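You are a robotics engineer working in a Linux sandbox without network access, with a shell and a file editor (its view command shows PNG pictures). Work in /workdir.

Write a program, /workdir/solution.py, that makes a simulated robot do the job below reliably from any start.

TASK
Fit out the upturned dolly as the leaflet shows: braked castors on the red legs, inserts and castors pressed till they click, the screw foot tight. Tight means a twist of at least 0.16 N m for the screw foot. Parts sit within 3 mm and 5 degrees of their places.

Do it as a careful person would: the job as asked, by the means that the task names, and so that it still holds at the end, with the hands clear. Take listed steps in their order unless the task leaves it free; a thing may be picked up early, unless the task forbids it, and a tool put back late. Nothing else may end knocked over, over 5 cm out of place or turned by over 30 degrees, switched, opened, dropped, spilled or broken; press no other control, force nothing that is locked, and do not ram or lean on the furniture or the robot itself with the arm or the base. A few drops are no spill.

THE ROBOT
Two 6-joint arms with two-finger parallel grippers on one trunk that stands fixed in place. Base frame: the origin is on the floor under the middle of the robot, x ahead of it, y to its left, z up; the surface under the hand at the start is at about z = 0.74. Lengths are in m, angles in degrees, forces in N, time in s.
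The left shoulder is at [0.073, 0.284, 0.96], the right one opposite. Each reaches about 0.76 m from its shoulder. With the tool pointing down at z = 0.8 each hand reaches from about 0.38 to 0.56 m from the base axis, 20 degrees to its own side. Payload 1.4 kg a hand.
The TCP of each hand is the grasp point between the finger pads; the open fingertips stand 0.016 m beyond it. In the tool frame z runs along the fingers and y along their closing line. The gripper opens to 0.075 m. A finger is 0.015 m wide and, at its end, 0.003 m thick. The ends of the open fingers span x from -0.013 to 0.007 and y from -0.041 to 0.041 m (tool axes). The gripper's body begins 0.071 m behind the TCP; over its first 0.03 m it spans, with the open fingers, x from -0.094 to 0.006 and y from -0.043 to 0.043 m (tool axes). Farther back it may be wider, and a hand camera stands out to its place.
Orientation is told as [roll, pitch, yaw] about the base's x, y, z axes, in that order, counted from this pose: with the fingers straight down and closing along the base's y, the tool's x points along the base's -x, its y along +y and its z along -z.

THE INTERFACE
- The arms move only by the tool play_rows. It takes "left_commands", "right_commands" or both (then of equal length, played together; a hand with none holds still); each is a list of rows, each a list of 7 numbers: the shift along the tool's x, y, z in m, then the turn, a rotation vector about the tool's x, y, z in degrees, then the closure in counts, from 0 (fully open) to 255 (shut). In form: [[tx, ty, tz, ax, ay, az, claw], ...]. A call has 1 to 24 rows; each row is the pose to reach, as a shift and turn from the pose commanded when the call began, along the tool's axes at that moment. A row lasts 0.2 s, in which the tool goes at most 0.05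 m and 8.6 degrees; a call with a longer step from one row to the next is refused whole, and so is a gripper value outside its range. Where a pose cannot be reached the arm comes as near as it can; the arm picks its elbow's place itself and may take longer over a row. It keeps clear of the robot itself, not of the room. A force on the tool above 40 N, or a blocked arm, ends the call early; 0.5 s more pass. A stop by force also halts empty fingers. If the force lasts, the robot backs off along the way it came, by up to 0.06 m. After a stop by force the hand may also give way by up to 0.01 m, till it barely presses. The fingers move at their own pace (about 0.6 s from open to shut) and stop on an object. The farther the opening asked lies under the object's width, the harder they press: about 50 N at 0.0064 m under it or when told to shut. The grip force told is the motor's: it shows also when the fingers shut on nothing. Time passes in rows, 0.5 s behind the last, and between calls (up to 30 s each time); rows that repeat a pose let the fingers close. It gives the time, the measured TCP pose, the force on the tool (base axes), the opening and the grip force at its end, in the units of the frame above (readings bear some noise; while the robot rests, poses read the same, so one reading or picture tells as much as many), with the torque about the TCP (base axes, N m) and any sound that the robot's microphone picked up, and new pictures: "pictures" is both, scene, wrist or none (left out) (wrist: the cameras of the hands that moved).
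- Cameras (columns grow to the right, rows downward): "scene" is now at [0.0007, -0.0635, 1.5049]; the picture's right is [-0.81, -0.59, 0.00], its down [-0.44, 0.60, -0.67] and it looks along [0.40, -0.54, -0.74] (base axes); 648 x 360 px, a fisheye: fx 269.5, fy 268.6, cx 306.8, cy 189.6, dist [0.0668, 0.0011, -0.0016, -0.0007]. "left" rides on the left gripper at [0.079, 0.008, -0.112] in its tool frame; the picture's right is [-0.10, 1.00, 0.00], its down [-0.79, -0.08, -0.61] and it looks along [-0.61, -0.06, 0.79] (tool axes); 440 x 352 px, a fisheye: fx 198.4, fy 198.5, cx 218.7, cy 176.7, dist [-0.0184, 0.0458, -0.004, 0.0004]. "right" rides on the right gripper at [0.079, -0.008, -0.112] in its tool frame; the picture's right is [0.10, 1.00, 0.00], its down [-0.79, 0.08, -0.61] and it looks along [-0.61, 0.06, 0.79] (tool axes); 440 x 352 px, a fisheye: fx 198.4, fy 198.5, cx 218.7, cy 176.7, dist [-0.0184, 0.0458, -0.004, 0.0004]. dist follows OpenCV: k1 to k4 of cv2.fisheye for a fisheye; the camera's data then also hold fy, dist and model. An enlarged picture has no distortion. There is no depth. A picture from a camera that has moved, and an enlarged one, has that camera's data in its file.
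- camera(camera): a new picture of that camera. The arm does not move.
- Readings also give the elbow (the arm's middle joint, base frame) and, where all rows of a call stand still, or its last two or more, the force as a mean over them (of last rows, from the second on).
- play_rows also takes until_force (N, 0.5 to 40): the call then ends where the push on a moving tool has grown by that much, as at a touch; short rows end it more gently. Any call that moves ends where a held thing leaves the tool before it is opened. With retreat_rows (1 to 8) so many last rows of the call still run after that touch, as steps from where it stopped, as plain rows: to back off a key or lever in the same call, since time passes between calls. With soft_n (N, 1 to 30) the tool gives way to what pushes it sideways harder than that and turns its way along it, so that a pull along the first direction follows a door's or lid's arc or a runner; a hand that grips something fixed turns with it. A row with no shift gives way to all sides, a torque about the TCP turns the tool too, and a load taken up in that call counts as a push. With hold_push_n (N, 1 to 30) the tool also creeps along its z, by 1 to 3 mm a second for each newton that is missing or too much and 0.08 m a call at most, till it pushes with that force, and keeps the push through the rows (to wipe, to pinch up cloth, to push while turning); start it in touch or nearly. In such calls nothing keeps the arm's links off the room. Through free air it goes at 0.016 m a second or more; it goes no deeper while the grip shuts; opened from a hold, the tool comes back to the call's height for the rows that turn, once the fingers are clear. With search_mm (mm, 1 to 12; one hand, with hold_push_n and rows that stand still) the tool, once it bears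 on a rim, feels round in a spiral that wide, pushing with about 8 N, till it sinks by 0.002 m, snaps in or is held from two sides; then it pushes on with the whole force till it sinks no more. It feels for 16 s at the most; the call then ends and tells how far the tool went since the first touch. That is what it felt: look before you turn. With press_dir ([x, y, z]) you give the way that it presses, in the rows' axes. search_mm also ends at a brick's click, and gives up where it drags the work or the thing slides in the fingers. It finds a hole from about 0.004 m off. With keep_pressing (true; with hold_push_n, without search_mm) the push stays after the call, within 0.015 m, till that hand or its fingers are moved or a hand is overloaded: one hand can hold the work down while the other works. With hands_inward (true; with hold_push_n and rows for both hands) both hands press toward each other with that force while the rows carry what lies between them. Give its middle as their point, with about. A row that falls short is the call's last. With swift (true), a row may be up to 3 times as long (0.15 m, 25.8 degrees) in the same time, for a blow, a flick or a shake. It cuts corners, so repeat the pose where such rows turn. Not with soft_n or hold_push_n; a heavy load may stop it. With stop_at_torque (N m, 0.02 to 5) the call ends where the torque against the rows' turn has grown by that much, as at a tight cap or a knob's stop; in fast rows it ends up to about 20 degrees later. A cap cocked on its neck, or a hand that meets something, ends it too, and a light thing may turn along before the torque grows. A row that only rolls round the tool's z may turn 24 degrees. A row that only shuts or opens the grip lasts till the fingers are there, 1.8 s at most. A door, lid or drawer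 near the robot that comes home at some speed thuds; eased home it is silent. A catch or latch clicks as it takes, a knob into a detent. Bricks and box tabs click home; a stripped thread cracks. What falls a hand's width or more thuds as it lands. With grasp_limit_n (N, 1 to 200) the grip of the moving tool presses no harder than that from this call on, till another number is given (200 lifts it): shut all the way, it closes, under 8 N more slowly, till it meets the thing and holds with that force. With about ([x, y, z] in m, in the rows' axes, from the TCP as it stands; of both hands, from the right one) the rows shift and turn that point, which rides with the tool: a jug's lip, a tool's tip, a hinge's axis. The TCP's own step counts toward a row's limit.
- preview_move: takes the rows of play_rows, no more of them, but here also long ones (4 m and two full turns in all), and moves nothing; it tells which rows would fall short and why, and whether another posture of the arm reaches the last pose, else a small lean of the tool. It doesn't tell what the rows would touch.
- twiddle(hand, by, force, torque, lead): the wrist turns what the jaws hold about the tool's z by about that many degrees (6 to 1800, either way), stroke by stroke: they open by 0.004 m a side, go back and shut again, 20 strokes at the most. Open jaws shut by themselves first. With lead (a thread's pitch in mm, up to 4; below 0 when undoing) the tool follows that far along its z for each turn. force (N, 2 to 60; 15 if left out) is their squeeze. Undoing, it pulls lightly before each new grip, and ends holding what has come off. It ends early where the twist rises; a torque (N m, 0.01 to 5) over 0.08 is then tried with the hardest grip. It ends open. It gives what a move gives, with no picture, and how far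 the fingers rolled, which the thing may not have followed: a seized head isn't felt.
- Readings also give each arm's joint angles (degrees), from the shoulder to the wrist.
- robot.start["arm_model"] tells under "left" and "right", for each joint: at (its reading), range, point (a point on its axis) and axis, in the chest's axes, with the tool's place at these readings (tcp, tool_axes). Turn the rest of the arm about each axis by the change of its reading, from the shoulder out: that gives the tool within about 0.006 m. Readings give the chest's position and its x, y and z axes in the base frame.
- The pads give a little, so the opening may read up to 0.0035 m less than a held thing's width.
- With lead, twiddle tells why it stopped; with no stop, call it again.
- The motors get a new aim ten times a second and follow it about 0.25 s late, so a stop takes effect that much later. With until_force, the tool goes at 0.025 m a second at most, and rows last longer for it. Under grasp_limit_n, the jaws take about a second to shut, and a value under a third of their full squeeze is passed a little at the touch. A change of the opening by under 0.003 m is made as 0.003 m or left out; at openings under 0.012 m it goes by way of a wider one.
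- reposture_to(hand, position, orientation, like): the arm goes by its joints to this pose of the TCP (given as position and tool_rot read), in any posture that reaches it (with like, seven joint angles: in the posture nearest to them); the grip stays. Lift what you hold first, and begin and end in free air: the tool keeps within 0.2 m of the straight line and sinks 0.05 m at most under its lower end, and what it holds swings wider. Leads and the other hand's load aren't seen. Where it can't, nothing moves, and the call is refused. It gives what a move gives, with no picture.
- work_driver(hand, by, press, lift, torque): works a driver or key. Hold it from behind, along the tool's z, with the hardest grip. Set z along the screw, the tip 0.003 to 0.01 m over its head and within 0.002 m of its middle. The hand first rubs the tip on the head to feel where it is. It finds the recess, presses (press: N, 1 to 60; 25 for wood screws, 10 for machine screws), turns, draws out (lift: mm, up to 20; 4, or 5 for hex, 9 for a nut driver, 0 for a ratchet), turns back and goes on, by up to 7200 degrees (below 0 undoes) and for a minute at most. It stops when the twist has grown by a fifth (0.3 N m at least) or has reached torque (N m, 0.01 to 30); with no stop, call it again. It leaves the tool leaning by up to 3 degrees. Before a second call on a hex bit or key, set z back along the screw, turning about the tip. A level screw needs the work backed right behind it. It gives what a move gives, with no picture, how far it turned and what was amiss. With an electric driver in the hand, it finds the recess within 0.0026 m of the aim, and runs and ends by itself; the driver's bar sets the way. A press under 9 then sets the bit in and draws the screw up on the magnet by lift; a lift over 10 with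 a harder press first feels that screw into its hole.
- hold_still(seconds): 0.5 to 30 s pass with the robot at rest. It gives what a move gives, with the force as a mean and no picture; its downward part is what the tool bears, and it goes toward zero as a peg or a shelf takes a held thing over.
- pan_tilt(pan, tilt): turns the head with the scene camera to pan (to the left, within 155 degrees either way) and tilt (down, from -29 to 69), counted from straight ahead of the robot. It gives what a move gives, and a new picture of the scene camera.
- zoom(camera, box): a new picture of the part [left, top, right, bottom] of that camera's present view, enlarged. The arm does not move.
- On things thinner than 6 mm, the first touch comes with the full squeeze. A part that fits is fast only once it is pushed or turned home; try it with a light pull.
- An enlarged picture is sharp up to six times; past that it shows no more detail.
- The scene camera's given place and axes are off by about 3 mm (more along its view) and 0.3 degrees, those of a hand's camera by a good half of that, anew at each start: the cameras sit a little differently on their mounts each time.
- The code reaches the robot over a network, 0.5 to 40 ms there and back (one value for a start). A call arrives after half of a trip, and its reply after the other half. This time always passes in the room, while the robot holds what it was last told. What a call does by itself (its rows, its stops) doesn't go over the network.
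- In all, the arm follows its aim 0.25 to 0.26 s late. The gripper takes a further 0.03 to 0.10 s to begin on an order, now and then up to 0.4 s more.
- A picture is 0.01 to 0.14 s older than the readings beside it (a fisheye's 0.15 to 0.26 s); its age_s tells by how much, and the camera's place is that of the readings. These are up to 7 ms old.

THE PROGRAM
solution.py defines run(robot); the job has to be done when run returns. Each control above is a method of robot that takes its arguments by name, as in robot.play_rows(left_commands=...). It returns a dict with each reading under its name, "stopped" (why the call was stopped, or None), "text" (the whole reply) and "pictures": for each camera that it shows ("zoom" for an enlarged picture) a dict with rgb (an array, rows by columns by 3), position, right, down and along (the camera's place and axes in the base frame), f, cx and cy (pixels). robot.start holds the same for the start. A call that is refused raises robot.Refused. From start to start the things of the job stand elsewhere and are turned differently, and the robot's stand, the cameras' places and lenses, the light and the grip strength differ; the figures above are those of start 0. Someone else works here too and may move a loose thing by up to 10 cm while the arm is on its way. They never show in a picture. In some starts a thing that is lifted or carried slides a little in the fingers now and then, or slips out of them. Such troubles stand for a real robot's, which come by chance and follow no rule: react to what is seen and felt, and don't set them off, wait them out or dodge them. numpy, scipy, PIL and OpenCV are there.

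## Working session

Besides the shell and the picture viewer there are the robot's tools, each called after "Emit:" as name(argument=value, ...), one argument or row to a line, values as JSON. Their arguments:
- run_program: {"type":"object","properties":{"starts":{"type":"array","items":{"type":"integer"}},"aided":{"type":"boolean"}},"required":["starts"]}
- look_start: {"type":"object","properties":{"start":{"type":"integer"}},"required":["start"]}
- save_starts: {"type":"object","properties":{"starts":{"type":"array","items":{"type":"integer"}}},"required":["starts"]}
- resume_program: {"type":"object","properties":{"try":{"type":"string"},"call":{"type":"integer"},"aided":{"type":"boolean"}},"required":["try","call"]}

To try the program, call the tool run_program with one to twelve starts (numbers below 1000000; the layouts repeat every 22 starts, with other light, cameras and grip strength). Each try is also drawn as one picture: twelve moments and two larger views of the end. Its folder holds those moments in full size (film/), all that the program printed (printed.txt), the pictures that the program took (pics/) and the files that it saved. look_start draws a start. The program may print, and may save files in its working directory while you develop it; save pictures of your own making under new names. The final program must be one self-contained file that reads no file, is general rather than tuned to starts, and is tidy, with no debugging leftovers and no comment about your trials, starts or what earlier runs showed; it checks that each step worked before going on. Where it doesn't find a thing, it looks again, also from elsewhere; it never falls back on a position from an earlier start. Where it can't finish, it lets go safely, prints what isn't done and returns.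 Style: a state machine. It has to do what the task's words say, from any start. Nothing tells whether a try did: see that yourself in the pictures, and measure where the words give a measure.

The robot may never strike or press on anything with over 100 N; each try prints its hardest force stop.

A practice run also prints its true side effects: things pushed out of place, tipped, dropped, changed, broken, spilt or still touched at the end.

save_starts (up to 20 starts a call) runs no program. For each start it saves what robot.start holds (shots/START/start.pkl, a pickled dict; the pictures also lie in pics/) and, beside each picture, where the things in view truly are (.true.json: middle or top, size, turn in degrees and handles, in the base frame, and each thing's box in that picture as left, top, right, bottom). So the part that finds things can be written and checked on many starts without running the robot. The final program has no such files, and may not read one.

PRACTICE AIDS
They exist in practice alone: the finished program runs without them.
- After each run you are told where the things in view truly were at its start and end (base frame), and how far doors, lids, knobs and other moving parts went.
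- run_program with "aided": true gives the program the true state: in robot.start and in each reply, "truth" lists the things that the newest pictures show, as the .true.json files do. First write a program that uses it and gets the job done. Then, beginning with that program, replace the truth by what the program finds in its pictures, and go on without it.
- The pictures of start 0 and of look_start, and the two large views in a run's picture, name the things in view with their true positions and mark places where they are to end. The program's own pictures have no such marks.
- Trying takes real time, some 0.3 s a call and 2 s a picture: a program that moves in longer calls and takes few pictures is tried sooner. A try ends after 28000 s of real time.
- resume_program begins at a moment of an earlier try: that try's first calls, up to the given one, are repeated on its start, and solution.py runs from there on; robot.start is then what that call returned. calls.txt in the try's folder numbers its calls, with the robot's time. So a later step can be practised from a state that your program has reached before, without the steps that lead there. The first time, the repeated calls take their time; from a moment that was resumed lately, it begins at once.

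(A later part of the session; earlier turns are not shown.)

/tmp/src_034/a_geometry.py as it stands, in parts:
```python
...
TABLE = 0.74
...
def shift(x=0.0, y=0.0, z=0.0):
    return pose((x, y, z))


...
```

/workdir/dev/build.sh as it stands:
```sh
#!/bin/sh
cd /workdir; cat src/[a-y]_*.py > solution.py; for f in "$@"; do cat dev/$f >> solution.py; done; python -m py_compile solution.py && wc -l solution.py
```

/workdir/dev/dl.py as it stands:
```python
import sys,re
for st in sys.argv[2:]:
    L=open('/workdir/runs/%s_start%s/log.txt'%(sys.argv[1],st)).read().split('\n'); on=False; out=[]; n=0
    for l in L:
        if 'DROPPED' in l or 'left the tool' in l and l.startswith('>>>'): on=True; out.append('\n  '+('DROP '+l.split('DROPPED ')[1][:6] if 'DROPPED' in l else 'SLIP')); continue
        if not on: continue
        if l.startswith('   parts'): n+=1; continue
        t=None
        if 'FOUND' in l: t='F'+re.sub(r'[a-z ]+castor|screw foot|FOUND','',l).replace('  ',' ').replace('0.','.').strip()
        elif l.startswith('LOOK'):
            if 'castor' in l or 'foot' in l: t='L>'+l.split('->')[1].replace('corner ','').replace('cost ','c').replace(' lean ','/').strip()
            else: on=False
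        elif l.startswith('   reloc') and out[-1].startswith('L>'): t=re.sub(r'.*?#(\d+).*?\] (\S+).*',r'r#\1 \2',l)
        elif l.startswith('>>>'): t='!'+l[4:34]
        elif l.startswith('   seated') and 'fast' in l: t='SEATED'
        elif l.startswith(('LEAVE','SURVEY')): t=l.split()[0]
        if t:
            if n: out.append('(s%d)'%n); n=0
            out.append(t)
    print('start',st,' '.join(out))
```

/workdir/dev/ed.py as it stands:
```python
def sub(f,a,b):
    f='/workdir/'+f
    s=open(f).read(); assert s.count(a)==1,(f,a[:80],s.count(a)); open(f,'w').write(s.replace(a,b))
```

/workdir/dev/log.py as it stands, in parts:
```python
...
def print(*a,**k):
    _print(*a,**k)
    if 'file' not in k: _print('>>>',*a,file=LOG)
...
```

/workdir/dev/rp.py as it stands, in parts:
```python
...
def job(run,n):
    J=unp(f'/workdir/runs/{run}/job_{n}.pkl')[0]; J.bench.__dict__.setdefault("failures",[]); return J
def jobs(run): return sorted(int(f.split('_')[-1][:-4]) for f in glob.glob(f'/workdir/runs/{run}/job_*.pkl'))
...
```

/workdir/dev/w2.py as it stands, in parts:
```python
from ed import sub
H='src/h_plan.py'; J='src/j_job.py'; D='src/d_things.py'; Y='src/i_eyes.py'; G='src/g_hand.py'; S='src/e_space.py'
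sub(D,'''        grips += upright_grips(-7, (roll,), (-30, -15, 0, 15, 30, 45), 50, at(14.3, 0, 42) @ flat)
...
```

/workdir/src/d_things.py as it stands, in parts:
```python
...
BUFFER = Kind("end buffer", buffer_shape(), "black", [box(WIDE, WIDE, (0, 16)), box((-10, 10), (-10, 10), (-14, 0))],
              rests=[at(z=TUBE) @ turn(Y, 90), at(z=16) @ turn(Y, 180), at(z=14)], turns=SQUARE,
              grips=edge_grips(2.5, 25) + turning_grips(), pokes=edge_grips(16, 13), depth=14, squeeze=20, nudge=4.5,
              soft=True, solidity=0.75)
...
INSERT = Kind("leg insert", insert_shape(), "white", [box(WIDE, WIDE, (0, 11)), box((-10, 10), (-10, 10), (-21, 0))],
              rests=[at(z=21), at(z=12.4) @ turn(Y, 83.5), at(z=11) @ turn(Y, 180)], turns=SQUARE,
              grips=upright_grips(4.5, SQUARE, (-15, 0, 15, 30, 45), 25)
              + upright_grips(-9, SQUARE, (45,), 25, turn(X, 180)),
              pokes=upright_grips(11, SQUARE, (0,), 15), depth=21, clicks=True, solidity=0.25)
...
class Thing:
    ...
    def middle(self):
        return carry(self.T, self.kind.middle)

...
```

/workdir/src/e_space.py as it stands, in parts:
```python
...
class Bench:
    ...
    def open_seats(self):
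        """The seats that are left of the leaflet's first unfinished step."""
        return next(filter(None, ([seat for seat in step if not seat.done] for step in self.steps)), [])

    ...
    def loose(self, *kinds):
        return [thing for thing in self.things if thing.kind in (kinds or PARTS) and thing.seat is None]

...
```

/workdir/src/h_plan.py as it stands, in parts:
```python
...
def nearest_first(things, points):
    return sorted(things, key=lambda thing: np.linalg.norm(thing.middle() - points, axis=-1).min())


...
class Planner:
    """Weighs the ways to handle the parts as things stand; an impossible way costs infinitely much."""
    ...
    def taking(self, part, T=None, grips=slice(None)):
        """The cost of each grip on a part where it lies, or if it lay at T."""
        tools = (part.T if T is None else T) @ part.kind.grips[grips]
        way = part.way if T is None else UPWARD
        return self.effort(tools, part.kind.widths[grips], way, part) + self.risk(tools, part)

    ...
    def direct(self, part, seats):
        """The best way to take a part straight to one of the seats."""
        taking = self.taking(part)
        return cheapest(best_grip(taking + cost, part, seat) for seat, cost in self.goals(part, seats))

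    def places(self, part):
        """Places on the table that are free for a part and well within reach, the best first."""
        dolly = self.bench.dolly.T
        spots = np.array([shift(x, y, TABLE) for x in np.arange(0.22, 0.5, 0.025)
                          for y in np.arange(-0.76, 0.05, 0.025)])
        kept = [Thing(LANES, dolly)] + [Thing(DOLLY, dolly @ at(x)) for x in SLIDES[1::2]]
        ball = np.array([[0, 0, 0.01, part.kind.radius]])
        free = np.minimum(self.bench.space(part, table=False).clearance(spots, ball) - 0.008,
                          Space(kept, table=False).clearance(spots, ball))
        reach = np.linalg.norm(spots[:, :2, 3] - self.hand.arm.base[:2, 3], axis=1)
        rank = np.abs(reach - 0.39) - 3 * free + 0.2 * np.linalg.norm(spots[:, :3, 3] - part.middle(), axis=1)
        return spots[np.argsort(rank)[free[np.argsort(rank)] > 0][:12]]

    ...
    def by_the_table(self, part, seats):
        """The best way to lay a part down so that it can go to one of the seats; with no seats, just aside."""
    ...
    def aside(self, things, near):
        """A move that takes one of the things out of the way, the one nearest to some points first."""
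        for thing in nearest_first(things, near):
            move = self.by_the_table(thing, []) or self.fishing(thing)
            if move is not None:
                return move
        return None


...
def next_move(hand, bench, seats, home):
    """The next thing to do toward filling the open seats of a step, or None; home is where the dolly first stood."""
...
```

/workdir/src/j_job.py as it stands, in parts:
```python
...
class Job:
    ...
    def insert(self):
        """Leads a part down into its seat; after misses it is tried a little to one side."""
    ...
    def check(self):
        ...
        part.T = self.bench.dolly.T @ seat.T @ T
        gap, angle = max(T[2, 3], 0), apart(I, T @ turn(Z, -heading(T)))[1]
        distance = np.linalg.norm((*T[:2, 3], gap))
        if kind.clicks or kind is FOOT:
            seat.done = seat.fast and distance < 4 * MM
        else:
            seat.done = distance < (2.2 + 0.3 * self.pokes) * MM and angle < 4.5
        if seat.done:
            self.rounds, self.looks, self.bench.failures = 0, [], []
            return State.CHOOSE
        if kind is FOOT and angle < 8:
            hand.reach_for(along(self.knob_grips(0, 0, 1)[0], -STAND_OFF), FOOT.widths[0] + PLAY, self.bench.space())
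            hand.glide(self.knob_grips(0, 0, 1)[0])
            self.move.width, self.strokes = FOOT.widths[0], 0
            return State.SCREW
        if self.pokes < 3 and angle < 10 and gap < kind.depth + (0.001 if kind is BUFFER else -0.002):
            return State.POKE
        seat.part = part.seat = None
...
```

```bash
cd /workdir; cat src/d_things.py src/e_space.py
```

```text
# ---------------------------------------------------------------- the things of the job (sizes in mm)
# A part's origin is where it bears on its seat, and it goes in along its -z.

I = np.eye(4)
RAIL_END, RAIL_Y, LEG_X, LEG_TOP, BOSS_TOP, TUBE = 160, 90, 122, 65, 55, 12.5
RACK_TOP, RACK_SLOTS = 30, (-124, -62, 0, 62, 124)
UPWARD = np.array([0.02 * Z, 0.04 * Z])
AXLE = shift(0.0143, 0, 0.042) @ turn(X, 90)    # a castor's wheel


def at(x=0.0, y=0.0, z=0.0):
    return shift(x * MM, y * MM, z * MM)


def sections(*rows):
    """Sections of a body from rows of (z, half width, corner radius), or of (z, radius) where it is round."""
    return [tuple(np.array(v) * MM for v in (row[0], row[1], row[-1])) for row in rows]


def box(x, y, z, T=I):
    """A box for the collision checks, from its extents: its pose and half sizes."""
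    low, high = np.array([x, y, z], float).T
    return T @ at(*(low + high) / 2), (high - low) / 2 * MM


def dolly_shape():
    shape, tube = Shape(3 * MM, gloss=0.55), (TUBE, 3.6)
    for sy in (-1, 1):
        shape.body(at(0, sy * RAIL_Y, TUBE) @ turn(Y, 90), sections((-RAIL_END, *tube), (RAIL_END, *tube)), "blue",
                   ends=(False, False))
        for sx in (-1, 1):
            end = at(sx * RAIL_END, sy * RAIL_Y, TUBE) @ turn(Y, 90 * sx)
            shape.mouth(end, 10.5 * MM, 0.8 * MM, "light", "light")
            points, normals, tangents = section(TUBE * MM, 3.5 * MM, shape.spacing)
            shape.edge(end, points, tangents, normals, Z, 0, None, "blue")
            top = normals @ end[2, :3] > 0.9
            shape.edge(end, points[top], tangents[top], normals[top], Z, 0, "blue")
            leg = at(sx * LEG_X, sy * RAIL_Y)
            shape.body(leg, sections((2 * TUBE, TUBE, 2.3), (LEG_TOP, TUBE, 2.3)), "red" if sx > 0 else "blue",
                       ends=(False, True))
            shape.mouth(leg @ at(z=LEG_TOP), 10.5 * MM, 0.8 * MM, "light", "light")
    for x in (-75, 0, 75):
        shape.body(at(x, 0, TUBE) @ turn(X, 90), sections((-74.5, *tube), (74.5, *tube)), "blue", ends=(False, False))
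    shape.body(I, sections((2 * TUBE, 10.5), (BOSS_TOP, 10.5)), "light", ends=(False, True))
    return shape.mouth(at(z=BOSS_TOP), 5 * MM, 5 * MM, "light", "light")


def buffer_shape():
    shape = Shape(1 * MM)
    shape.body(I, sections((-14, 8.6, 2), (-10, 10.4, 2), (0, 10.4, 2)), "black", ends=(True, False))
    return shape.body(I, sections((0, 12.45, 1.5), (13.5, 12.45, 1.5), (16, 9.85, 1.5)), "black")


def foot_shape():
    shape = Shape(1.5 * MM)
    shape.body(I, sections((-20, 4), (-18, 5), (0, 5)), "steel", ends=(True, False))
    shape.body(I, sections((0, 8.2), (6, 8.2)), "steel")
    shape.body(I, sections((6, 5), (54, 5)), "steel", ends=(False, False))
    shape.solids.append(Solid(prism(sections((54.3, 19.2), (65.7, 19.2)))))
    angle = np.arange(96)[:, None] * np.pi / 48
    lobes = (20 + 0.75 * np.cos(8 * angle)) * (X * np.cos(angle) + Y * np.sin(angle)) * MM
    tangents = unit(np.roll(lobes, -1, 0) - np.roll(lobes, 1, 0))
    shape.edge(at(z=66), lobes, tangents, Z, np.cross(tangents, Z), 0, "black", "light")
    shape.edge(at(z=54), lobes, tangents, np.cross(tangents, Z), -Z, 0, "black")
    return shape


def ring_shape():
    shape = Shape(1.5 * MM)
    shape.body(I, sections((0, 25), (3, 28), (13, 28), (16, 25)), "yellow", creases={2: "light"},
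               hole=sections((-1, 13.85, 1), (17, 13.85, 1)))
    for face in (at(z=14.4), at(z=1.6) @ turn(X, 180)):
        shape.mouth(face, 13.15 * MM, 2.2 * MM, "yellow", "light", flare=1)
    return shape


def insert_shape():
    shape = Shape(1 * MM)
    shape.body(I, sections((-21, 9.1, 1), (-19, 10.3, 1), (0, 10.3, 1)), "white", ends=(True, False))
    shape.body(I, sections((0, 12.5, 1.9), (10, 12.5, 1.9), (11, 11.5, 1.9)), "white",
               hole=sections((-1, 6.5), (13, 6.5)))
    return shape.mouth(at(z=9.3), 5.7 * MM, 5.7 * MM, "light", "light", flare=1)


def wheel_shape(T):
    shape = Shape(1.5 * MM).body(T, sections((-9, 22), (-6, 25), (6, 25), (9, 22)), "grey")
    for side in (0, 180):
        shape.body(T @ turn(X, side), sections((8, 15.2), (9.3, 15.2)), "light", ends=(False, True),
                   creases={1: "light"})
    return shape


def castor_shape(braked):
    shape = wheel_shape(AXLE)
    shape.body(I, sections((-22, 4), (-20, 5), (0, 5)), "steel", ends=(True, False))
    shape.body(I, sections((0, 18), (10, 18), (12, 16)), "steel", creases={1: "steel", 2: "steel"})
    fork = np.array([(-16, 11), (17, 11), (23.8, 42), (19.3, 49.2), (9.3, 49.2), (4.8, 42)]) * MM
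    for y in (13, -11.3):
        shape.plate(at(y=y) @ turn(X, 90), fork, 1.7 * MM, "steel")
    if braked:
        shape.body(at(45.5, 0, 17) @ turn(Y, 77), sections((-28, (2, 10.5), 1), (0, (2, 10.5), 1)), "red",
                   ends=(False, True))
    return shape


def finger_shape():
    """The outlines of the wide open fingers, in the tool's frame."""
    shape = Shape(1.5 * MM)
    outer = np.array([(7, 41.05, 14), (7, 43.15, 2), (7, 45.25, -10), (7, 53.55, -30)])
    inner = np.array([(6, 36.95, 15), (-8, 38.15, 15), (-20, 38.45, 2), (-34, 39.65, -12), (-50, 40.95, -28)])
    tip = np.array([(7, 38, 16.6), (7, 40.5, 16.6)])
    for side in (-1, 1):
        for line, faces in ((outer, (X, side * Y)), (inner, (-side * Y, unit(Z - X / 2))), (tip, (X, Z))):
            points = line * (1, side, 1) * MM
                shape.line(I, a, b, *faces, 0, "black")
    return shape


def pinch(T, tilt):
    """The tool's pose with its pads on T's z axis, leaning by tilt, and its lowest corner at T's level."""
    leaning = turn(Y, -tilt) @ pose(axes=FLIPPED) @ at(z=-12)
    corners = carry(leaning, np.array([(7, 0, 16), (-8, 0, 16)]) * MM)
    return T @ shift(z=-corners[:, 2].min()) @ leaning


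def upright_grips(level, yaws, tilts, width, T=I):
    """Grips as (pose of the tool in the part's frame, width between the pads)."""
    return [(T @ pinch(at(z=level) @ turn(Z, yaw), tilt), width) for yaw in yaws for tilt in tilts]


def edge_grips(behind, width):
    """Grips on a lying buffer with the fingers' straight edge so far behind its shoulder."""
    grips = []
    for side, tilt in itertools.product(SQUARE, (-20, -10, 0, 10, 20, 30, 40)):
        grip = pinch(at(z=-9 + max(tilt, 0) / 4), tilt)
        (x0, _, z0), (x1, _, z1) = carry(grip, np.array([(7, 0, 16), (7, 0, -20)]) * MM)
        edge = min(x0, np.interp(TUBE * MM, (z0, z1), (x0, x1)))
        grips.append((turn(Z, side) @ turn(Y, -90) @ shift(behind * MM - edge) @ grip, width))
    return grips


def turning_grips():
    """Grips on a lying buffer from every side, by which it can be laid down anew."""
    return [grip for side in SQUARE for x, yaws, width in ((6, (0,), 25), (8, (180,), 25), (1, (90, 270), 30))
            for grip in upright_grips(-8, yaws, (0, 15, 30, 40, 47), width, turn(Z, side) @ turn(Y, -90) @ at(x))]


def castor_grips():
    """Across the tread of a standing castor; across it or end to end if it lies flat; by the hub if it is on edge."""
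    grips = upright_grips(31, (90, 270), (-15, 0, 15, 30, 45), 50, at(14.3))
    for roll in (90, -90):
        flat = turn(X, roll)
        for yaws, tilts in (((roll,), range(-30, 46, 15)), ((-roll,), (0, 15, 30, 36, 42)), (SKEW, (0, 30))):
            grips += upright_grips(-7, yaws, tilts, 50, at(14.3, 0, 42) @ flat)
        grips += upright_grips(-7, (0,), (0, 15, 30, 45), 67, at(15, 0, 33.5) @ flat)
        grips += upright_grips(-7, (180,), (30, 40), 67, at(17, 0, 33.5) @ flat)
    for angle in (-135, -90, -60, -45, 45, 60, 90):
        grips += upright_grips(-6, (0, 180), (0,), 28, at(14.3, 0, 42) @ turn(Y, angle))
    return grips


class Kind:
    """A sort of thing: its looks, its bulk, and for a part how it lies, is held and goes in.

    Pokes are like grips, with the fingertips behind the part to push it home. A part that stands in the rack has a
    head: the kind and pose of its wheel or knob, by which it is found if it has fallen."""

    def __init__(self, name, shape, colour, boxes, rests=(I,), turns=(0,), grips=(), pokes=(), depth=0, squeeze=200,
                 nudge=10, soft=False, clicks=False, likeness=0.7, solidity=0.0, head=None):
        self.name, self.shape, self.colour, self.boxes, self.rests = name, shape, colour, boxes, rests
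        self.turns = np.array([turn(Z, angle) for angle in turns])
        self.grips, self.widths = np.array([g[0] for g in grips]), np.array([g[1] for g in grips]) * MM
        self.pokes, self.poke_widths = np.array([g[0] for g in pokes]), np.array([g[1] for g in pokes]) * MM
        self.depth, self.squeeze, self.soft, self.clicks, self.likeness = depth * MM, squeeze, soft, clicks, likeness
        self.nudge, self.solidity, self.head = nudge, solidity, head
        grid = np.array(list(itertools.product((-1, 0, 1), repeat=3)))
        self.points = np.vstack([carry(T, half * grid) for T, half in boxes])
        self.middle = (self.points.min(0) + self.points.max(0)) / 2
        self.radius = np.linalg.norm(self.points - self.middle, axis=1).max()

    def balls(self, T=I):
        return np.pad(carry(T, self.points), ((0, 0), (0, 1)))


def castor_kind(name, braked):
    boxes = [box((-5, 5), (-5, 5), (-22, 0)), box((-18, 18), (-18, 18), (0, 12)), box((-13, 24), (-15, 15), (12, 49)),
             box((-10, 39), (-9, 9), (32, 52)), box((-3, 31), (-9, 9), (20, 66))]
    return Kind(name, castor_shape(braked), "grey", boxes + [box((18, 46), (-11, 11), (9, 19))] * braked,
                rests=[at(z=18.9) @ turn(X, roll) for roll in (95.8, -95.8)], grips=castor_grips(),
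                pokes=upright_grips(66.5, (0, 180), (0,), 4, at(14.3)), depth=22, clicks=True, likeness=0.58,
                head=(WHEEL, AXLE))


SQUARE, SKEW = (0, 90, 180, 270), (65, 115, 245, 295)
WIDE = (-TUBE, TUBE)
DOLLY = Kind("dolly", dolly_shape(), "blue",
             [box((-RAIL_END, RAIL_END), WIDE, (0, 25), at(y=y)) for y in (-RAIL_Y, RAIL_Y)]
             + [box(WIDE, (-RAIL_Y, RAIL_Y), (0, 25), at(x)) for x in (-75, 0, 75)]
             + [box(WIDE, WIDE, (0, LEG_TOP), at(x, y)) for x in (-LEG_X, LEG_X) for y in (-RAIL_Y, RAIL_Y)]
             + [box((-11, 11), (-11, 11), (0, BOSS_TOP))],
             grips=[g for x in (-75, 75) for g in upright_grips(7, (90, 270), (0,), 25, at(x))], likeness=0.55)
RACK = Kind("rack", Shape(4 * MM).body(I, sections((0, (33, 153), 0.5), (RACK_TOP, (33, 153), 0.5)), "wood"), "wood",
            [box((-33, 33), (-153, 153), (0, RACK_TOP))], turns=(0, 180), likeness=0.33)
SHEET = np.array([(0, -210), (297, -210), (297, 210), (0, 210)]) * MM
LEAFLET = Kind("leaflet", Shape(8 * MM).plate(turn(Y, -60), SHEET, 0.5 * MM, "paper"), "white",
               [box((0, 297), (-210, 210), (-30, 2), turn(Y, -60))], likeness=0.55)
BUFFER = Kind("end buffer", buffer_shape(), "black", [box(WIDE, WIDE, (0, 16)), box((-10, 10), (-10, 10), (-14, 0))],
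              rests=[at(z=TUBE) @ turn(Y, 90), at(z=16) @ turn(Y, 180), at(z=14)], turns=SQUARE,
              grips=edge_grips(2.5, 25) + turning_grips(), pokes=edge_grips(16, 13), depth=14, squeeze=20, nudge=4.5,
              soft=True, solidity=0.75)
KNOB = Kind("knob", Shape(1.5 * MM).body(I, sections((-6, 20), (6, 20)), "black"), "black",
            [box((-19, 19), (-19, 19), (-6, 6))])
WHEEL = Kind("wheel", wheel_shape(I), "grey", [box((-22, 22), (-22, 22), (-9, 9))])
FOOT = Kind("screw foot", foot_shape(), "black",
            [box((-5, 5), (-5, 5), (-20, 0)), box((-8, 8), (-8, 8), (0, 54)), box((-19, 19), (-19, 19), (54, 66))],
            rests=[at(z=8.6) @ turn(Y, 78.2)], turns=range(0, 360, 45),
            grips=upright_grips(50, range(0, 360, 45), (0,), 42)
            + [grip for side in range(0, 360, 45) for grip in
               upright_grips(-8, (0, 180), range(-30, 46, 15), 42, at(z=60) @ turn(Z, side) @ turn(Y, -78.2))],
            depth=20, squeeze=20, likeness=0.5, solidity=0.4, head=(KNOB, at(z=60)))
RING = Kind("bumper ring", ring_shape(), "yellow",
            [box((-26, 26), (-11, 11), (0, 16), turn(Z, angle)) for angle in (0, 45, 90, 135)], turns=SQUARE,
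            grips=upright_grips(3, range(0, 360, 15), (0, 15, 30, 40), 56),
            pokes=upright_grips(16, SQUARE, (0,), 36), depth=40, squeeze=16, nudge=7, soft=True, solidity=0.6)
INSERT = Kind("leg insert", insert_shape(), "white", [box(WIDE, WIDE, (0, 11)), box((-10, 10), (-10, 10), (-21, 0))],
              rests=[at(z=21), at(z=12.4) @ turn(Y, 83.5), at(z=11) @ turn(Y, 180)], turns=SQUARE,
              grips=upright_grips(4.5, SQUARE, (-15, 0, 15, 30, 45), 25)
              + upright_grips(-9, SQUARE, (45,), 25, turn(X, 180)),
              pokes=upright_grips(11, SQUARE, (0,), 15), depth=21, clicks=True, solidity=0.25)
PLAIN, BRAKED = castor_kind("plain castor", False), castor_kind("braked castor", True)
PARTS = (FOOT, PLAIN, BRAKED, RING, INSERT, BUFFER)
FINGERS = finger_shape()


class Thing:
    """A thing on the table; a part that has been fitted has a seat. It is sure once the hand's camera has seen it."""

    def __init__(self, kind, T):
        self.kind, self.T, self.seat, self.sure = kind, T, None, False
        self.propped, self.way = False, UPWARD    # whether it lies otherwise than on the table, and how it comes free

    def middle(self):
        return carry(self.T, self.kind.middle)

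    def fallen(self):
        return self.kind.head is not None and self.T[2, 2] < 0.9

    def likeness(self):
        """The share of its outline that has to be found; less of a fallen part's, which shows more bare steel."""
        return 0.48 if self.fallen() else self.kind.likeness

    def solids(self):
        return [solid.moved(self.T, 1.5 * MM) for solid in self.kind.shape.solids]


class Seat:
    """A place on the dolly that takes a part; one that has no name is only a stand for it."""

    def __init__(self, kind, T, where=None):
        self.kind, self.T, self.where = kind, T, where
        self.part, self.fast, self.done = None, False, False    # fast: the part has clicked or is tight


def leaflet_steps():
    """The seats in the dolly's frame (red legs toward +x), step by step as the leaflet shows them."""
    corners = [(sx, sy, f"{'red' if sx > 0 else 'blue'} corner {k + 1}") for sx in (-1, 1)
               for k, sy in enumerate((-1, 1))]

    def on_legs(kind, z, ends=(-1, 1)):
        return [Seat(kind, at(sx * LEG_X, sy * RAIL_Y, z), where) for sx, sy, where in corners if sx in ends]

    def in_rails(end):
        return [Seat(BUFFER, at(sx * RAIL_END, sy * RAIL_Y, TUBE) @ turn(Y, 90 * sx), where)
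                for sx, sy, where in corners if sx == end]

    return [in_rails(1), in_rails(-1), [Seat(FOOT, at(z=BOSS_TOP), "middle boss")], on_legs(RING, 2 * TUBE),
            on_legs(INSERT, LEG_TOP), on_legs(PLAIN, LEG_TOP + 11, (-1,)), on_legs(BRAKED, LEG_TOP + 11, (1,))]


# ---------------------------------------------------------------- room for the hand

FINGER_SECTIONS = np.array([(16, -8, 3), (-12, -34, 8), (-30, -52, 16), (-52, -94, 25), (-74, -94, 29)], float)
HAND_BALLS = np.array(list(itertools.product(np.linspace(-92, 5, 6), np.linspace(-46, 46, 5), (-62, -96), (2,)))
                      + [(-44, 0, z, 34) for z in (-120, -160, -200, -240)]
                      + [(79, -8, -112, 26), (40, -4, -120, 22)]) * MM
TRUNK = Kind("trunk", None, None,
             [box((-200, 163), (-440, 440), (-300, -100)), box((-10, 128), (-360, -240), (-100, 90))])


@functools.lru_cache(None)
def hand_balls(opening):
    """Centres and radii of balls that cover the hand, in the tool's frame."""
    points = []
    for z in (16, 9, 0, -10, -20, -31, -42, -52, -63, -74):
        back, thickness = (np.interp(-z, -FINGER_SECTIONS[:, 0], FINGER_SECTIONS[:, k]) for k in (1, 2))
        splay = (16 - z) * 0.06
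        points += [(x, side * (opening / MM / 2 + y), z, 0) for x in np.linspace(back, 7, int(-back / 14) + 3)
                   for side in (-1, 1) for y in (splay, thickness)]
    return np.r_[np.array(points) * MM, HAND_BALLS]


def hand_solids(T, opening):
    """What the hand hides from a camera."""
    parts = [[(x, side * (opening / MM / 2 + y), z) for z, back, thickness in rows for x in (back, 7)
              for y in (0, thickness)] for side in (-1, 1) for rows in (FINGER_SECTIONS[:2], FINGER_SECTIONS[1:])]
    parts += [list(itertools.product((-94, 7), (-48, 48), (-98, -60))),
              list(itertools.product((-75, -13), (-31, 31), (-220, -90)))]
    return [Solid(np.array(corners) * MM, grow=1.2 * MM).moved(T) for corners in parts]


class Space:
    """The boxes that the hand has to keep clear of."""

    def __init__(self, things, table=True):
        boxes = [(thing.T @ T, half) for thing in things for T, half in thing.kind.boxes]
        self.boxes = [(inverse(T).astype(np.float32), half.astype(np.float32)) for T, half in boxes]
        self.middles = np.array([T[:3, 3] for T, _ in boxes]).reshape(-1, 3)
        self.extents = np.array([np.abs(T[:3, :3]) @ half for T, half in boxes]).reshape(-1, 3)
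        self.floor = TABLE if table else 0.0

    def clearance(self, poses, balls, most=0.02):
        """For each pose, the least distance from the boxes and the table of balls that ride with it."""
        points = (balls[:, :3] @ np.swapaxes(poses[:, :3, :3], 1, 2) + poses[:, None, :3, 3]).astype(np.float32)
        low, high = (points - balls[:, 3:]).min(1)[:, None], (points + balls[:, 3:]).max(1)[:, None]
        least = np.minimum(low[:, 0, 2] - self.floor, most)
        close = (np.abs((low + high) / 2 - self.middles) - (high - low) / 2 - self.extents).max(-1) < most
        for k in np.flatnonzero(close.any(0)):
            (back, half), near = self.boxes[k], close[:, k]
            beyond = np.abs(carry(back, points[near])) - half
            outside = np.maximum(beyond, 0)
            distance = np.sqrt(dot(outside, outside)) + np.minimum(beyond.max(-1), 0) - balls[:, 3]
            least[near] = np.minimum(least[near], distance.min(1))
        return least


class Bench:
    """What is known to stand on the table, and the seats on the dolly."""

    def __init__(self, chest):
        self.trunk, self.dolly, self.things = Thing(TRUNK, chest), None, []
        self.steps = leaflet_steps()
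        self.failures = []    # poses of the tool in the grips that have come to nothing

    def seats(self):
        return [seat for step in self.steps for seat in step]

    def open_seats(self):
        """The seats that are left of the leaflet's first unfinished step."""
        return next(filter(None, ([seat for seat in step if not seat.done] for step in self.steps)), [])

    def of(self, kind):
        return [thing for thing in self.things if thing.kind is kind]

    def loose(self, *kinds):
        return [thing for thing in self.things if thing.kind in (kinds or PARTS) and thing.seat is None]

    def forget(self, things):
        gone = list(things)
        self.things = [thing for thing in self.things if thing not in gone]

    def work(self):
        """The dolly with the parts that it has so far."""
        return [self.dolly] + [thing for thing in self.things if thing.seat is not None]

    def move_dolly(self, T):
        change = T @ inverse(self.dolly.T)
        for thing in self.work():
            thing.T = T if thing is self.dolly else change @ thing.T

    def solids(self, *but):
        return [solid for thing in self.things if thing not in but for solid in thing.solids()]

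    def space(self, *but, table=True):
        return Space([thing for thing in self.things + [self.trunk] if thing not in but], table)
```

```bash
cd /workdir; cat > dev/w1.py <<'E'
from rp import *
run,n=sys.argv[1],int(sys.argv[2])
J=job(run,n); B=J.bench
for t in B.loose(BUFFER,INSERT): print(t.kind.name,t.middle().round(3),'z axis',t.T[:3,2].round(2),'x',t.T[:3,0].round(2))
seats=B.open_seats(); print([s.where for s in seats], len(B.failures))
P=Planner(J.hand,B)
for p in B.loose(seats[0].kind):
    tk=P.taking(p); print('taking',np.sort(tk)[:6].round(), 'direct',getattr(P.direct(p,seats),'cost',None),'table',getattr(P.by_the_table(p,seats),'cost',None))
t0=time.time(); m=next_move(J.hand,B,seats,J.home); print(m.part.kind.name,m.part.middle().round(3),m.cost,m.seat and m.seat.where,None if m.place is None else m.place[:3,3].round(3),'%.1fs'%(time.time()-t0))
E
cat dev/dv.py | head -20; dev/build.sh log.py; cd dev; python w1.py 044_start41 220; python w1.py 044_start41 91; python w1.py 044_start41 31
```

```text
import sys,glob,pickle,time
from util import *
for f in sorted(glob.glob('/workdir/src/[a-y]_*.py')):
    exec(compile(open(f).read(),f,'exec'),globals())
def overlay(view,items,blockers=(),scale=2,gamma=0.6,crop=None):
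    im=(255*(view.rgb/255.)**gamma).astype(np.uint8)
    im=cv2.resize(im,None,fx=scale,fy=scale,interpolation=cv2.INTER_CUBIC)
    for shape,T in items:
        pts,pix,nrm,keys=shape.outline(T,view,blockers)
        if not len(pts): continue
        off,st=find_edges(view,pix,nrm,keys,3)
        for u,o,s in zip(pix,off,st):
            c=(0,255,0) if s>.3 and abs(o)<1 else (255,255,0) if s>.3 else (255,0,255)
            cv2.circle(im,tuple(np.int32(((u+.5)*scale-.5)*16)),16,c,-1,cv2.LINE_AA,4)
    if crop: im=im[int(crop[1]*scale):int(crop[3]*scale),int(crop[0]*scale):int(crop[2]*scale)]
    return im
from scipy.spatial import cKDTree
def fit_dims(build,P,free,obs,reaches=(3,2,1.5,1,.7,.7),verbose=True,sig=5):
    """obs: list of dict(views,T,prior,blockers). Joint fit of dims and poses"""
    P=dict(P)
2536 solution.py
leg insert [ 0.524 -0.561  0.756] z axis [-0.  0.  1.] x [-0.14  0.99 -0.  ]
leg insert [ 0.336 -0.59   0.756] z axis [-0. -0.  1.] x [0.45 0.89 0.  ]
leg insert [ 0.395 -0.56   0.756] z axis [-0.  0.  1.] x [-0.01  1.   -0.  ]
leg insert [ 0.222 -0.661  0.756] z axis [0. 0. 1.] x [ 1.  0. -0.]
end buffer [ 0.265 -0.66   0.755] z axis [-0. -0.  1.] x [1. 0. 0.]
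['blue corner 2'] 0
taking [inf inf inf inf inf inf] direct None table None
leg insert [ 0.222 -0.661  0.756] 40.14382456073456 None [ 0.22  -0.66   0.761] 2.7s
leg insert [ 0.266 -0.601  0.756] z axis [-0.  0.  1.] x [ 1.   -0.09  0.  ]
leg insert [ 0.524 -0.561  0.756] z axis [-0.  0.  1.] x [-0.14  0.99 -0.  ]
leg insert [ 0.337 -0.592  0.756] z axis [-0.  0.  1.] x [ 0.47  0.88 -0.  ]
end buffer [ 0.438 -0.723  0.752] z axis [-0.34 -0.94 -0.  ] x [ 0. -0. -1.]
end buffer [ 0.307 -0.793  0.752] z axis [-0.32 -0.95 -0.  ] x [ 0. -0. -1.]
end buffer [ 0.377 -0.743  0.752] z axis [ 0.4   0.92 -0.  ] x [ 0. -0. -1.]
leg insert [ 0.396 -0.561  0.756] z axis [0. 0. 1.] x [0. 1. 0.]
['red corner 1'] 0
taking [30. 40. 49. 50. 52. inf] direct None table None
taking [30. 30. 31. 40. 40. 40.] direct None table None
taking [30. 32. 40. 46. 47. 48.] direct None table None
leg insert [ 0.266 -0.601  0.756] 40.03804922661457 None [ 0.22  -0.66   0.761] 4.0s
leg insert [ 0.266 -0.601  0.756] z axis [-0.  0.  1.] x [ 1.   -0.09  0.  ]
leg insert [ 0.447 -0.598  0.756] z axis [ 0. -0.  1.] x [0.88 0.48 0.  ]
leg insert [ 0.524 -0.561  0.756] z axis [-0.  0.  1.] x [-0.14  0.99 -0.  ]
leg insert [ 0.337 -0.592  0.756] z axis [-0.  0.  1.] x [ 0.47  0.88 -0.  ]
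end buffer [ 0.438 -0.723  0.752] z axis [-0.34 -0.94 -0.  ] x [ 0. -0. -1.]
end buffer [ 0.307 -0.793  0.752] z axis [-0.32 -0.95 -0.  ] x [ 0. -0. -1.]
end buffer [ 0.225 -0.708  0.752] z axis [-0.17  0.99 -0.  ] x [-0. -0. -1.]
end buffer [ 0.377 -0.743  0.752] z axis [ 0.4   0.92 -0.  ] x [ 0. -0. -1.]
['red corner 1', 'red corner 2'] 0
taking [ 30.  40.  50.  59. 107.  inf] direct None table None
taking [30. 30. 31. 40. 40. 40.] direct None table None
taking [ 0.  0.  0. 15. 15. 15.] direct None table None
taking [30. 32. 48. 59. inf inf] direct None table None
leg insert [ 0.447 -0.598  0.756] 40.17642684013489 None [ 0.395 -0.56   0.761] 5.2s
```

```bash
cd /workdir; cat dev/show.py; cd dev; python show.py 044_start41 28 29 30 31 32 33
```

```text
import sys,os
from util import *
Zs=zooms(sys.argv[1]); ns=[int(a) for a in sys.argv[2:]]
if os.path.exists('/tmp/a.png'): os.remove('/tmp/a.png')
ims=[(255*(np.array(Image.open(Zs[n]).convert('RGB'))/255.)**.7).astype(np.uint8) for n in ns]
montage(ims,3 if len(ns)>4 or len(ns)==3 else 2,size=500 if len(ns)>4 or len(ns)==3 else 640,labels=ns)
```

View /tmp/a.png

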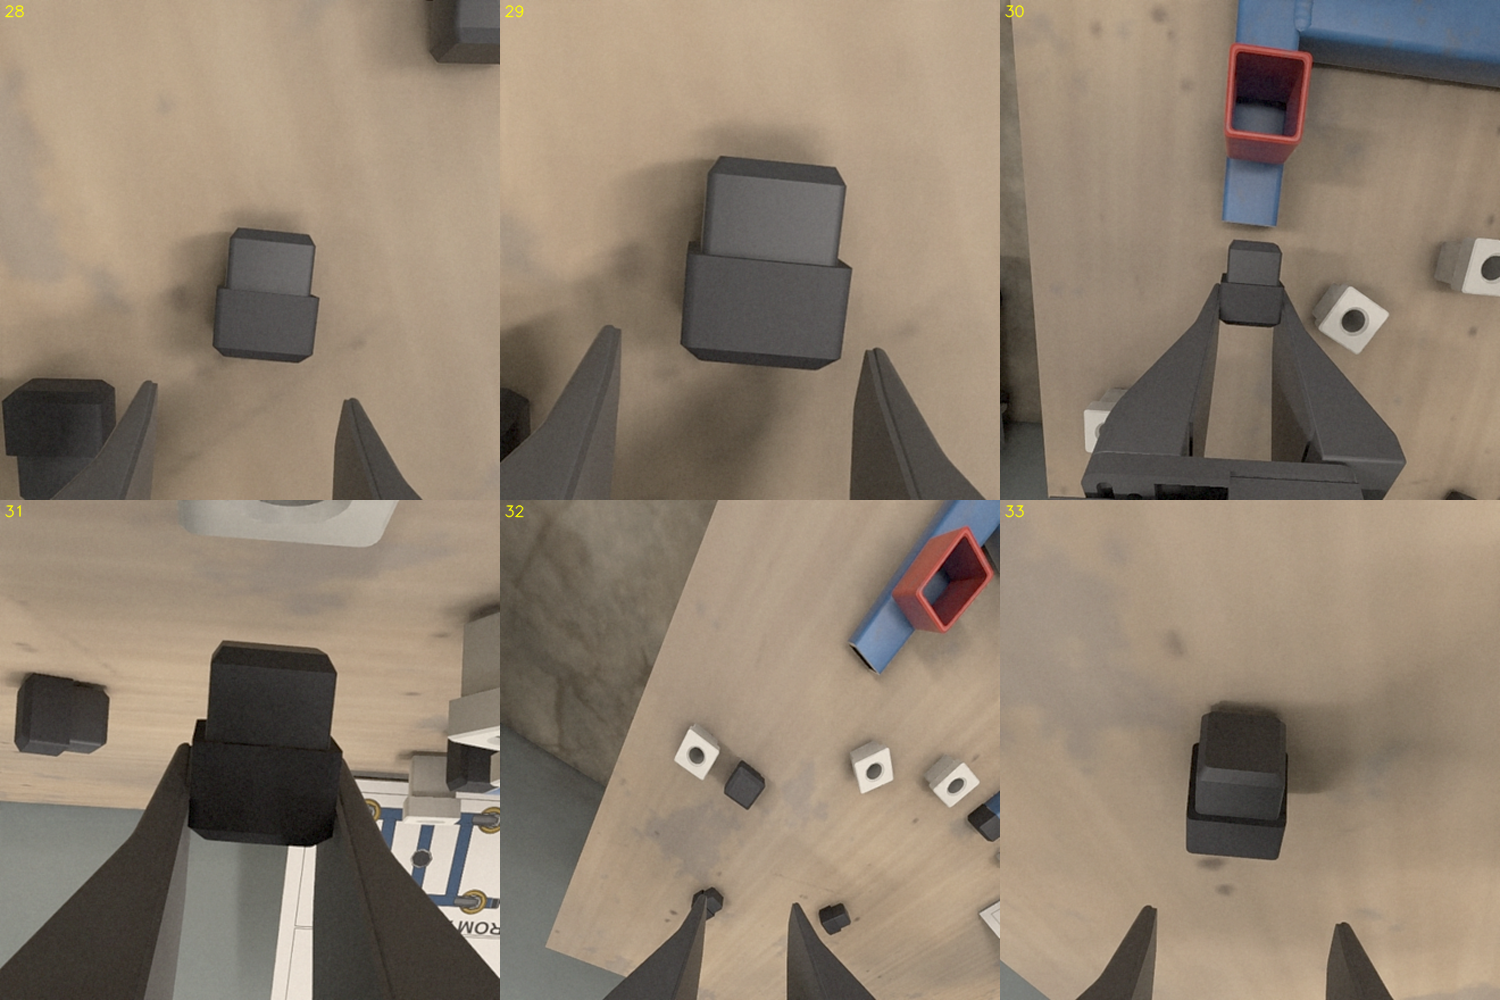

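```bash
cd /workdir; cat dev/ed.py; python - <<'E'
import sys; sys.path.insert(0,'dev')
from ed import sub
sub('e_space.py','''        self.failures = []    # poses of the tool in the grips that have come to nothing
''','''        self.failures = []    # poses of the tool in the grips that have come to nothing
        self.crowded = []     # points on the table where a part has been in the way
''')
sub('h_plan.py','''        spots = np.array([shift(x, y, TABLE) for x in np.arange(0.22, 0.5, 0.025)
                          for y in np.arange(-0.76, 0.05, 0.025)])
''','''        grid = itertools.product(np.arange(0.22, 0.5, 0.025), np.arange(-0.76, 0.05, 0.025))
        spots = np.array([shift(*spot, TABLE) for spot in grid
                          if all(np.linalg.norm(spot - point[:2]) > 0.05 for point in self.bench.crowded)])
''')
sub('h_plan.py','''        for thing in nearest_first(things, near):
            move = self.by_the_table''','''        for thing in nearest_first(things, near):
            self.bench.crowded.append(thing.middle())
            move = self.by_the_table''')
sub('j_job.py','''            self.rounds, self.looks, self.bench.failures = 0, [], []
''','''            self.rounds, self.looks, self.bench.failures, self.bench.crowded = 0, [], [], []
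''')
E
sed -i 's/J.bench.__dict__.setdefault("failures",\[\]);/J.bench.__dict__.setdefault("failures",[]); J.bench.__dict__.setdefault("crowded",[]);/' dev/rp.py
cd dev; python w1.py 044_start41 220 | tail -1; python w1.py 044_start41 91 | tail -1; python w1.py 044_start41 31 | tail -1; python dl.py 044 28 29 35 36 37 38 39 44 45 46 48
```

```text
def sub(f,a,b):
    f='/workdir/'+f
    s=open(f).read(); assert s.count(a)==1,(f,a[:80],s.count(a)); open(f,'w').write(s.replace(a,b))
leg insert [ 0.222 -0.661  0.756] 40.14382456073456 None [ 0.22  -0.66   0.761] 1.7s
leg insert [ 0.266 -0.601  0.756] 40.03804922661457 None [ 0.22  -0.66   0.761] 3.3s
leg insert [ 0.447 -0.598  0.756] 40.17642684013489 None [ 0.395 -0.56   0.761] 7.0s
start 28 
  DROP plain  F[.457, -.173, .776] up [-.08 -.67 -.73] (s1) L>[0.31 0.01] c434/5 r#115 157/0.57 LEAVE L>STAND -75 c324/35 r#119 205/0.73 LEAVE L>blue 2 c60/15 r#122 190/0.65 SEATED L>red 1 c3/0 r#126 229/0.83 
  DROP braked (s1) L>red 1 c3/0 r#129 226/0.81 SEATED L>red 2 c69/15 r#133 221/0.75 SEATED !The dolly is fitted out.
start 29 
  DROP screw  F[.524, -.025, .784] up [ .01 -.01 -1. ] (s1) L>FISH c174/30 r#54 159/0.78 LEAVE (s1) F[.371, -.23, .77] up [-.94 -.05 -.34] (s1) L>FISH c150/0 r#59 78/0.78 L>[ 0.39 -0.67] c287/33 r#60 110/0.52 LEAVE L>middle boss c157/45 r#64 72/0.58 
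  SLIP (s1) F[.234, -.766, .756] up [-.94 .06 .35] (s1) L>[ 0.24 -0.76] c239/41 r#68 177/0.74 !grasp: the fingers do not get  (s1) L>[ 0.24 -0.76] c222/2 r#71 144/0.65 L>middle boss c235/36 r#72 153/0.60 SEATED 
  DROP plain  (s2) F[.555, -.153, .777] up [-.42 -.67 -.61] (s1) L>[0.26 0.06] c424/48 r#137 277/0.80 LEAVE L>STAND -60 c256/48 r#140 232/0.82 LEAVE L>blue 2 c17/0 r#143 170/0.65 SEATED L>red 1 c0/0 r#147 233/0.76 SEATED L>red 2 c119/29 r#151 237/0.74 
  DROP braked (s5) F[.556, -.172, .803] up [-.32 -.66 -.68] (s1) L>[0.32 0.02] c441/36 r#159 209/0.60 L>FISH c258/30 r#160 98/0.60 !grasp: the fingers have missed (s1) L>FISH c283/30 r#163 284/0.73 !grasp: the fingers have missed (s1) L>FISH c309/30 r#166 129/0.55 !grasp: the fingers have missed (s1) L>FISH c319/30 r#169 137/0.64 !grasp: the fingers have missed (s1) L>FISH c290/15 r#172 136/0.73 L>FISH c265/0 r#173 234/0.59 !grasp: a pose is out of reach LEAVE !Not done: braked castor at the
start 35 
  DROP screw  F[.404, -.122, .8] up [-.45 .21 .87] (s1) L>middle boss c175/22 r#54 105/0.55 SEATED 
  DROP plain  F[.413, -.256, .757] up [ .01 -.99 -.11] REST (s1) L>blue 1 c0/0 r#108 223/0.92 SEATED L>STAND -75 c293/36 r#112 197/0.71 LEAVE L>blue 2 c13/0 r#115 181/0.67 SEATED L>red 1 c0/0 r#119 231/0.83 
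  DROP braked (s2) F[.354, -.181, .774] up [-.39 -.73 -.56] (s1) L>red 1 c59/14 r#124 224/0.75 SEATED L>[0.34 0.  ] c426/43 r#128 245/0.65 LEAVE (s1) F[.319, -.008, .756] up [-.18 -.98 -.11] (s1) L>[0.32 0.03] c391/8 r#134 257/0.65 LEAVE L>STAND -105 c327/36 r#137 122/0.37 F[.289, .016, .757] up [-.  -.99 -.1 ] REST (s1) L>STAND -105 c382/36 r#139 131/0.39 F[.293, .015, .757] up [-.2 -.97 -.16] (s1) L>[0.34 0.  ] c408/10 r#141 225/0.56 LEAVE L>STAND -105 c327/36 r#144 218/0.67 LEAVE L>red 2 c69/15 r#147 233/0.70 SEATED !The dolly is fitted out.
start 36 
  DROP screw  F[.379, -.24, .786] up [ .01 -.01 -1. ] (s1) L>FISH c128/0 r#52 145/0.84 LEAVE F[.39, -.201, .786] up [ .01 -.01 -1. ] (s1) L>FISH c144/0 r#56 151/0.86 LEAVE F[.387, -.197, .786] up [ .01 -.  -1. ] (s1) L>FISH c132/0 r#60 152/0.88 LEAVE F[.389, -.2, .786] up [ .02 .01 -1. ] (s1) L>FISH c140/0 r#64 149/0.85 LEAVE F[.387, -.198, .786] up [ .01 -.01 -1. ] (s1) L>FISH c136/0 r#68 143/0.81 LEAVE F[.389, -.199, .786] up [-.01 -.  -1. ] (s1) L>FISH c132/0 r#72 155/0.89 LEAVE F[.388, -.2, .786] up [ .02 -.01 -1. ] (s1) L>FISH c144/0 r#76 154/0.90 LEAVE (s1) F[.357, -.263, .754] up [-.95 -.14 .28] (s1) L>[ 0.29 -0.74] c234/21 r#81 155/0.74 LEAVE L>middle boss c145/45 r#84 93/0.85 SEATED 
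  DROP plain  (s1) L>blue 2 c2/0 r#147 214/0.88 SEATED L>red 1 c1/1 r#151 233/0.83 
  DROP braked F[.311, -.163, .799] up [-.31 .02 .95] (s1) L>red 1 c18/18 r#154 224/0.74 SEATED L>red 2 c58/13 r#158 213/0.72 SEATED !The dolly is fitted out.
start 37 
  DROP plain  F[.846, -.28, .757] up [ .  .99 -.1 ] REST (s1) L>blue 1 c0/0 r#102 213/0.88 SEATED (s5) F[.44, -.243, .78] up [ .59 -.03 -.81] (s1) L>FISH c124/0 r#112 142/0.58 L>FISH c140/0 r#113 141/0.56 LEAVE F[.302, -.005, .757] up [-.  .99 -.11] REST (s1) L>[0.22 0.04] c310/6 r#118 252/0.71 LEAVE L>STAND 105 c258/42 r#121 171/0.61 LEAVE L>blue 2 c3/0 r#124 224/0.84 SEATED L>red 1 c0/0 r#128 229/0.82 SEATED L>red 2 c59/14 r#132 207/0.69 
  DROP braked (s1) L>red 2 c60/15 r#135 213/0.71 SEATED !The dolly is fitted out.
start 38 
  DROP screw  F[.326, -.016, .757] up [-.31 .95 .09]
start 39 
  DROP plain  F[.231, -.125, .801] up [-.11 -.38 .92] (s1) L>blue 1 c1/1 r#110 207/0.86 SEATED L>blue 2 c102/10 r#114 228/0.78 SEATED L>red 1 c1/1 r#118 232/0.81 SEATED L>red 2 c59/14 r#122 229/0.76 
  DROP braked (s1) F[.475, -.191, .767] up [-.98 .03 -.21] (s1) L>FISH c128/0 r#126 201/0.62 LEAVE F[.29, .002, .763] up [-.18 .98 -.06] (s1) L>[0.22 0.04] c496/11 r#131 262/0.66 LEAVE L>STAND 75 c439/42 r#134 123/0.39 F[.245, .042, .757] up [-.15 .99 -.04] (s1) L>STAND 75 c474/30 r#136 234/0.68 LEAVE L>red 2 c180/45 r#141 210/0.50 (s1) F[.469, -.538, .837] up [.  .01 1. ] (s1) L>red 2 c235/45 r#144 80/0.53 F[.47, -.537, .837] up [-.01 -.01 1. ] (s1) L>red 2 c289/44 r#146 94/0.62 F[.47, -.537, .839] up [ .02 -.05 1. ] (s1) L>red 2 c346/46 r#148 262/0.62 SEATED !The dolly is fitted out.
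start 44 
  DROP screw  F[.308, -.206, .786] up [-.01 .01 -1. ] (s1) L>FISH c132/0 r#49 144/0.82 LEAVE F[.388, -.201, .786] up [ .01 .  -1. ] (s1) L>FISH c136/0 r#53 157/0.89 LEAVE F[.352, -.257, .755] up [-.71 .64 .3 ] (s1) L>[ 0.24 -0.71] c231/21 r#57 154/0.74 LEAVE L>middle boss c145/45 r#60 95/0.81 SEATED 
  DROP plain  (s1) L>blue 2 c3/0 r#126 204/0.84 SEATED L>red 1 c1/1 r#130 230/0.82 
  DROP braked (s12) SURVEY (s11) L>red 1 c10/2 r#156 214/0.70 SEATED !Not done: braked castor at the
start 45 
  DROP plain  F[.506, -.158, .777] up [-.26 -.69 -.67] (s1) L>[0.32 0.03] c353/46 r#109 279/0.82 LEAVE L>STAND -75 c250/48 r#112 222/0.78 LEAVE L>blue 2 c12/0 r#115 189/0.71 SEATED L>red 1 c0/0 r#119 233/0.84 
  DROP braked (s1) L>red 1 c0/0 r#122 222/0.79 SEATED L>red 2 c72/15 r#126 205/0.69 SEATED !The dolly is fitted out.
start 46 
  DROP screw  (s1) L>middle boss c0/0 r#53 137/0.80 L>middle boss c0/0 r#54 129/0.76 SEATED 
  DROP plain  F[.456, -.144, .803] up [-.06 -.39 .92] (s1) L>blue 2 c114/8 r#117 218/0.79 SEATED L>red 1 c1/1 r#121 229/0.81 SEATED L>red 2 c59/14 r#125 215/0.72 
  DROP braked (s1) F[.554, -.141, .769] up [ .69 -.71 -.15] (s1) L>FISH c272/15 r#129 90/0.69 !grasp: the fingers have missed (s1) L>FISH c278/30 r#132 197/0.54 !grasp: the fingers have missed (s1) L>FISH c322/30 r#135 192/0.57 !grasp: the fingers have missed (s1) L>[ 0.38 -0.01] c434/29 r#138 203/0.58 LEAVE L>STAND -105 c308/42 r#141 102/0.38 F[.366, -.035, .754] up [-.13 -.99 -.01] (s1) L>STAND -105 c350/43 r#143 217/0.79 LEAVE L>red 2 c64/15 r#147 230/0.69 SEATED !The dolly is fitted out.
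start 48 
  DROP plain  F[.499, -.322, .825] up [-.82 -.56 -.09] (s1) L>FISH c194/0 r#105 76/0.29 (s1) F[.377, -.302, .757] up [ .01 -.99 -.11] REST (s1) L>FISH c211/15 r#108 266/0.80 LEAVE L>STAND -60 c240/48 r#112 216/0.78 LEAVE L>blue 2 c8/0 r#115 175/0.67 SEATED L>red 1 c0/0 r#119 228/0.81 
  DROP braked (s2) F[.316, -.324, .78] up [ .7  .05 -.71] (s1) L>red 1 c9/1 r#124 236/0.84 SEATED L>FISH c288/0 r#128 53/0.58 !grasp: the braked castor is no (s1) L>FISH c343/0 r#131 56/0.77 !grasp: the braked castor is no (s1) L>FISH c398/0 r#134 50/0.77 !grasp: the braked castor is no (s1) L>FISH c453/0 r#137 52/0.74 !grasp: the braked castor is no (s1) L>FISH c508/0 r#140 49/0.79 !grasp: the braked castor is no (s1) L>FISH c563/0 r#143 36/0.72 !grasp: the braked castor is no (s1) L>FISH c618/0 r#146 51/0.74 !grasp: the braked castor is no (s1) !Not done: braked castor at theTraceback (most recent call last):
  File "<stdin>", line 3, in <module>
  File "/workdir/dev/ed.py", line 3, in sub
    s=open(f).read(); assert s.count(a)==1,(f,a[:80],s.count(a)); open(f,'w').write(s.replace(a,b))
      ~~~~^^^
FileNotFoundError: [Errno 2] No such file or directory: '/workdir/e_space.py'
```

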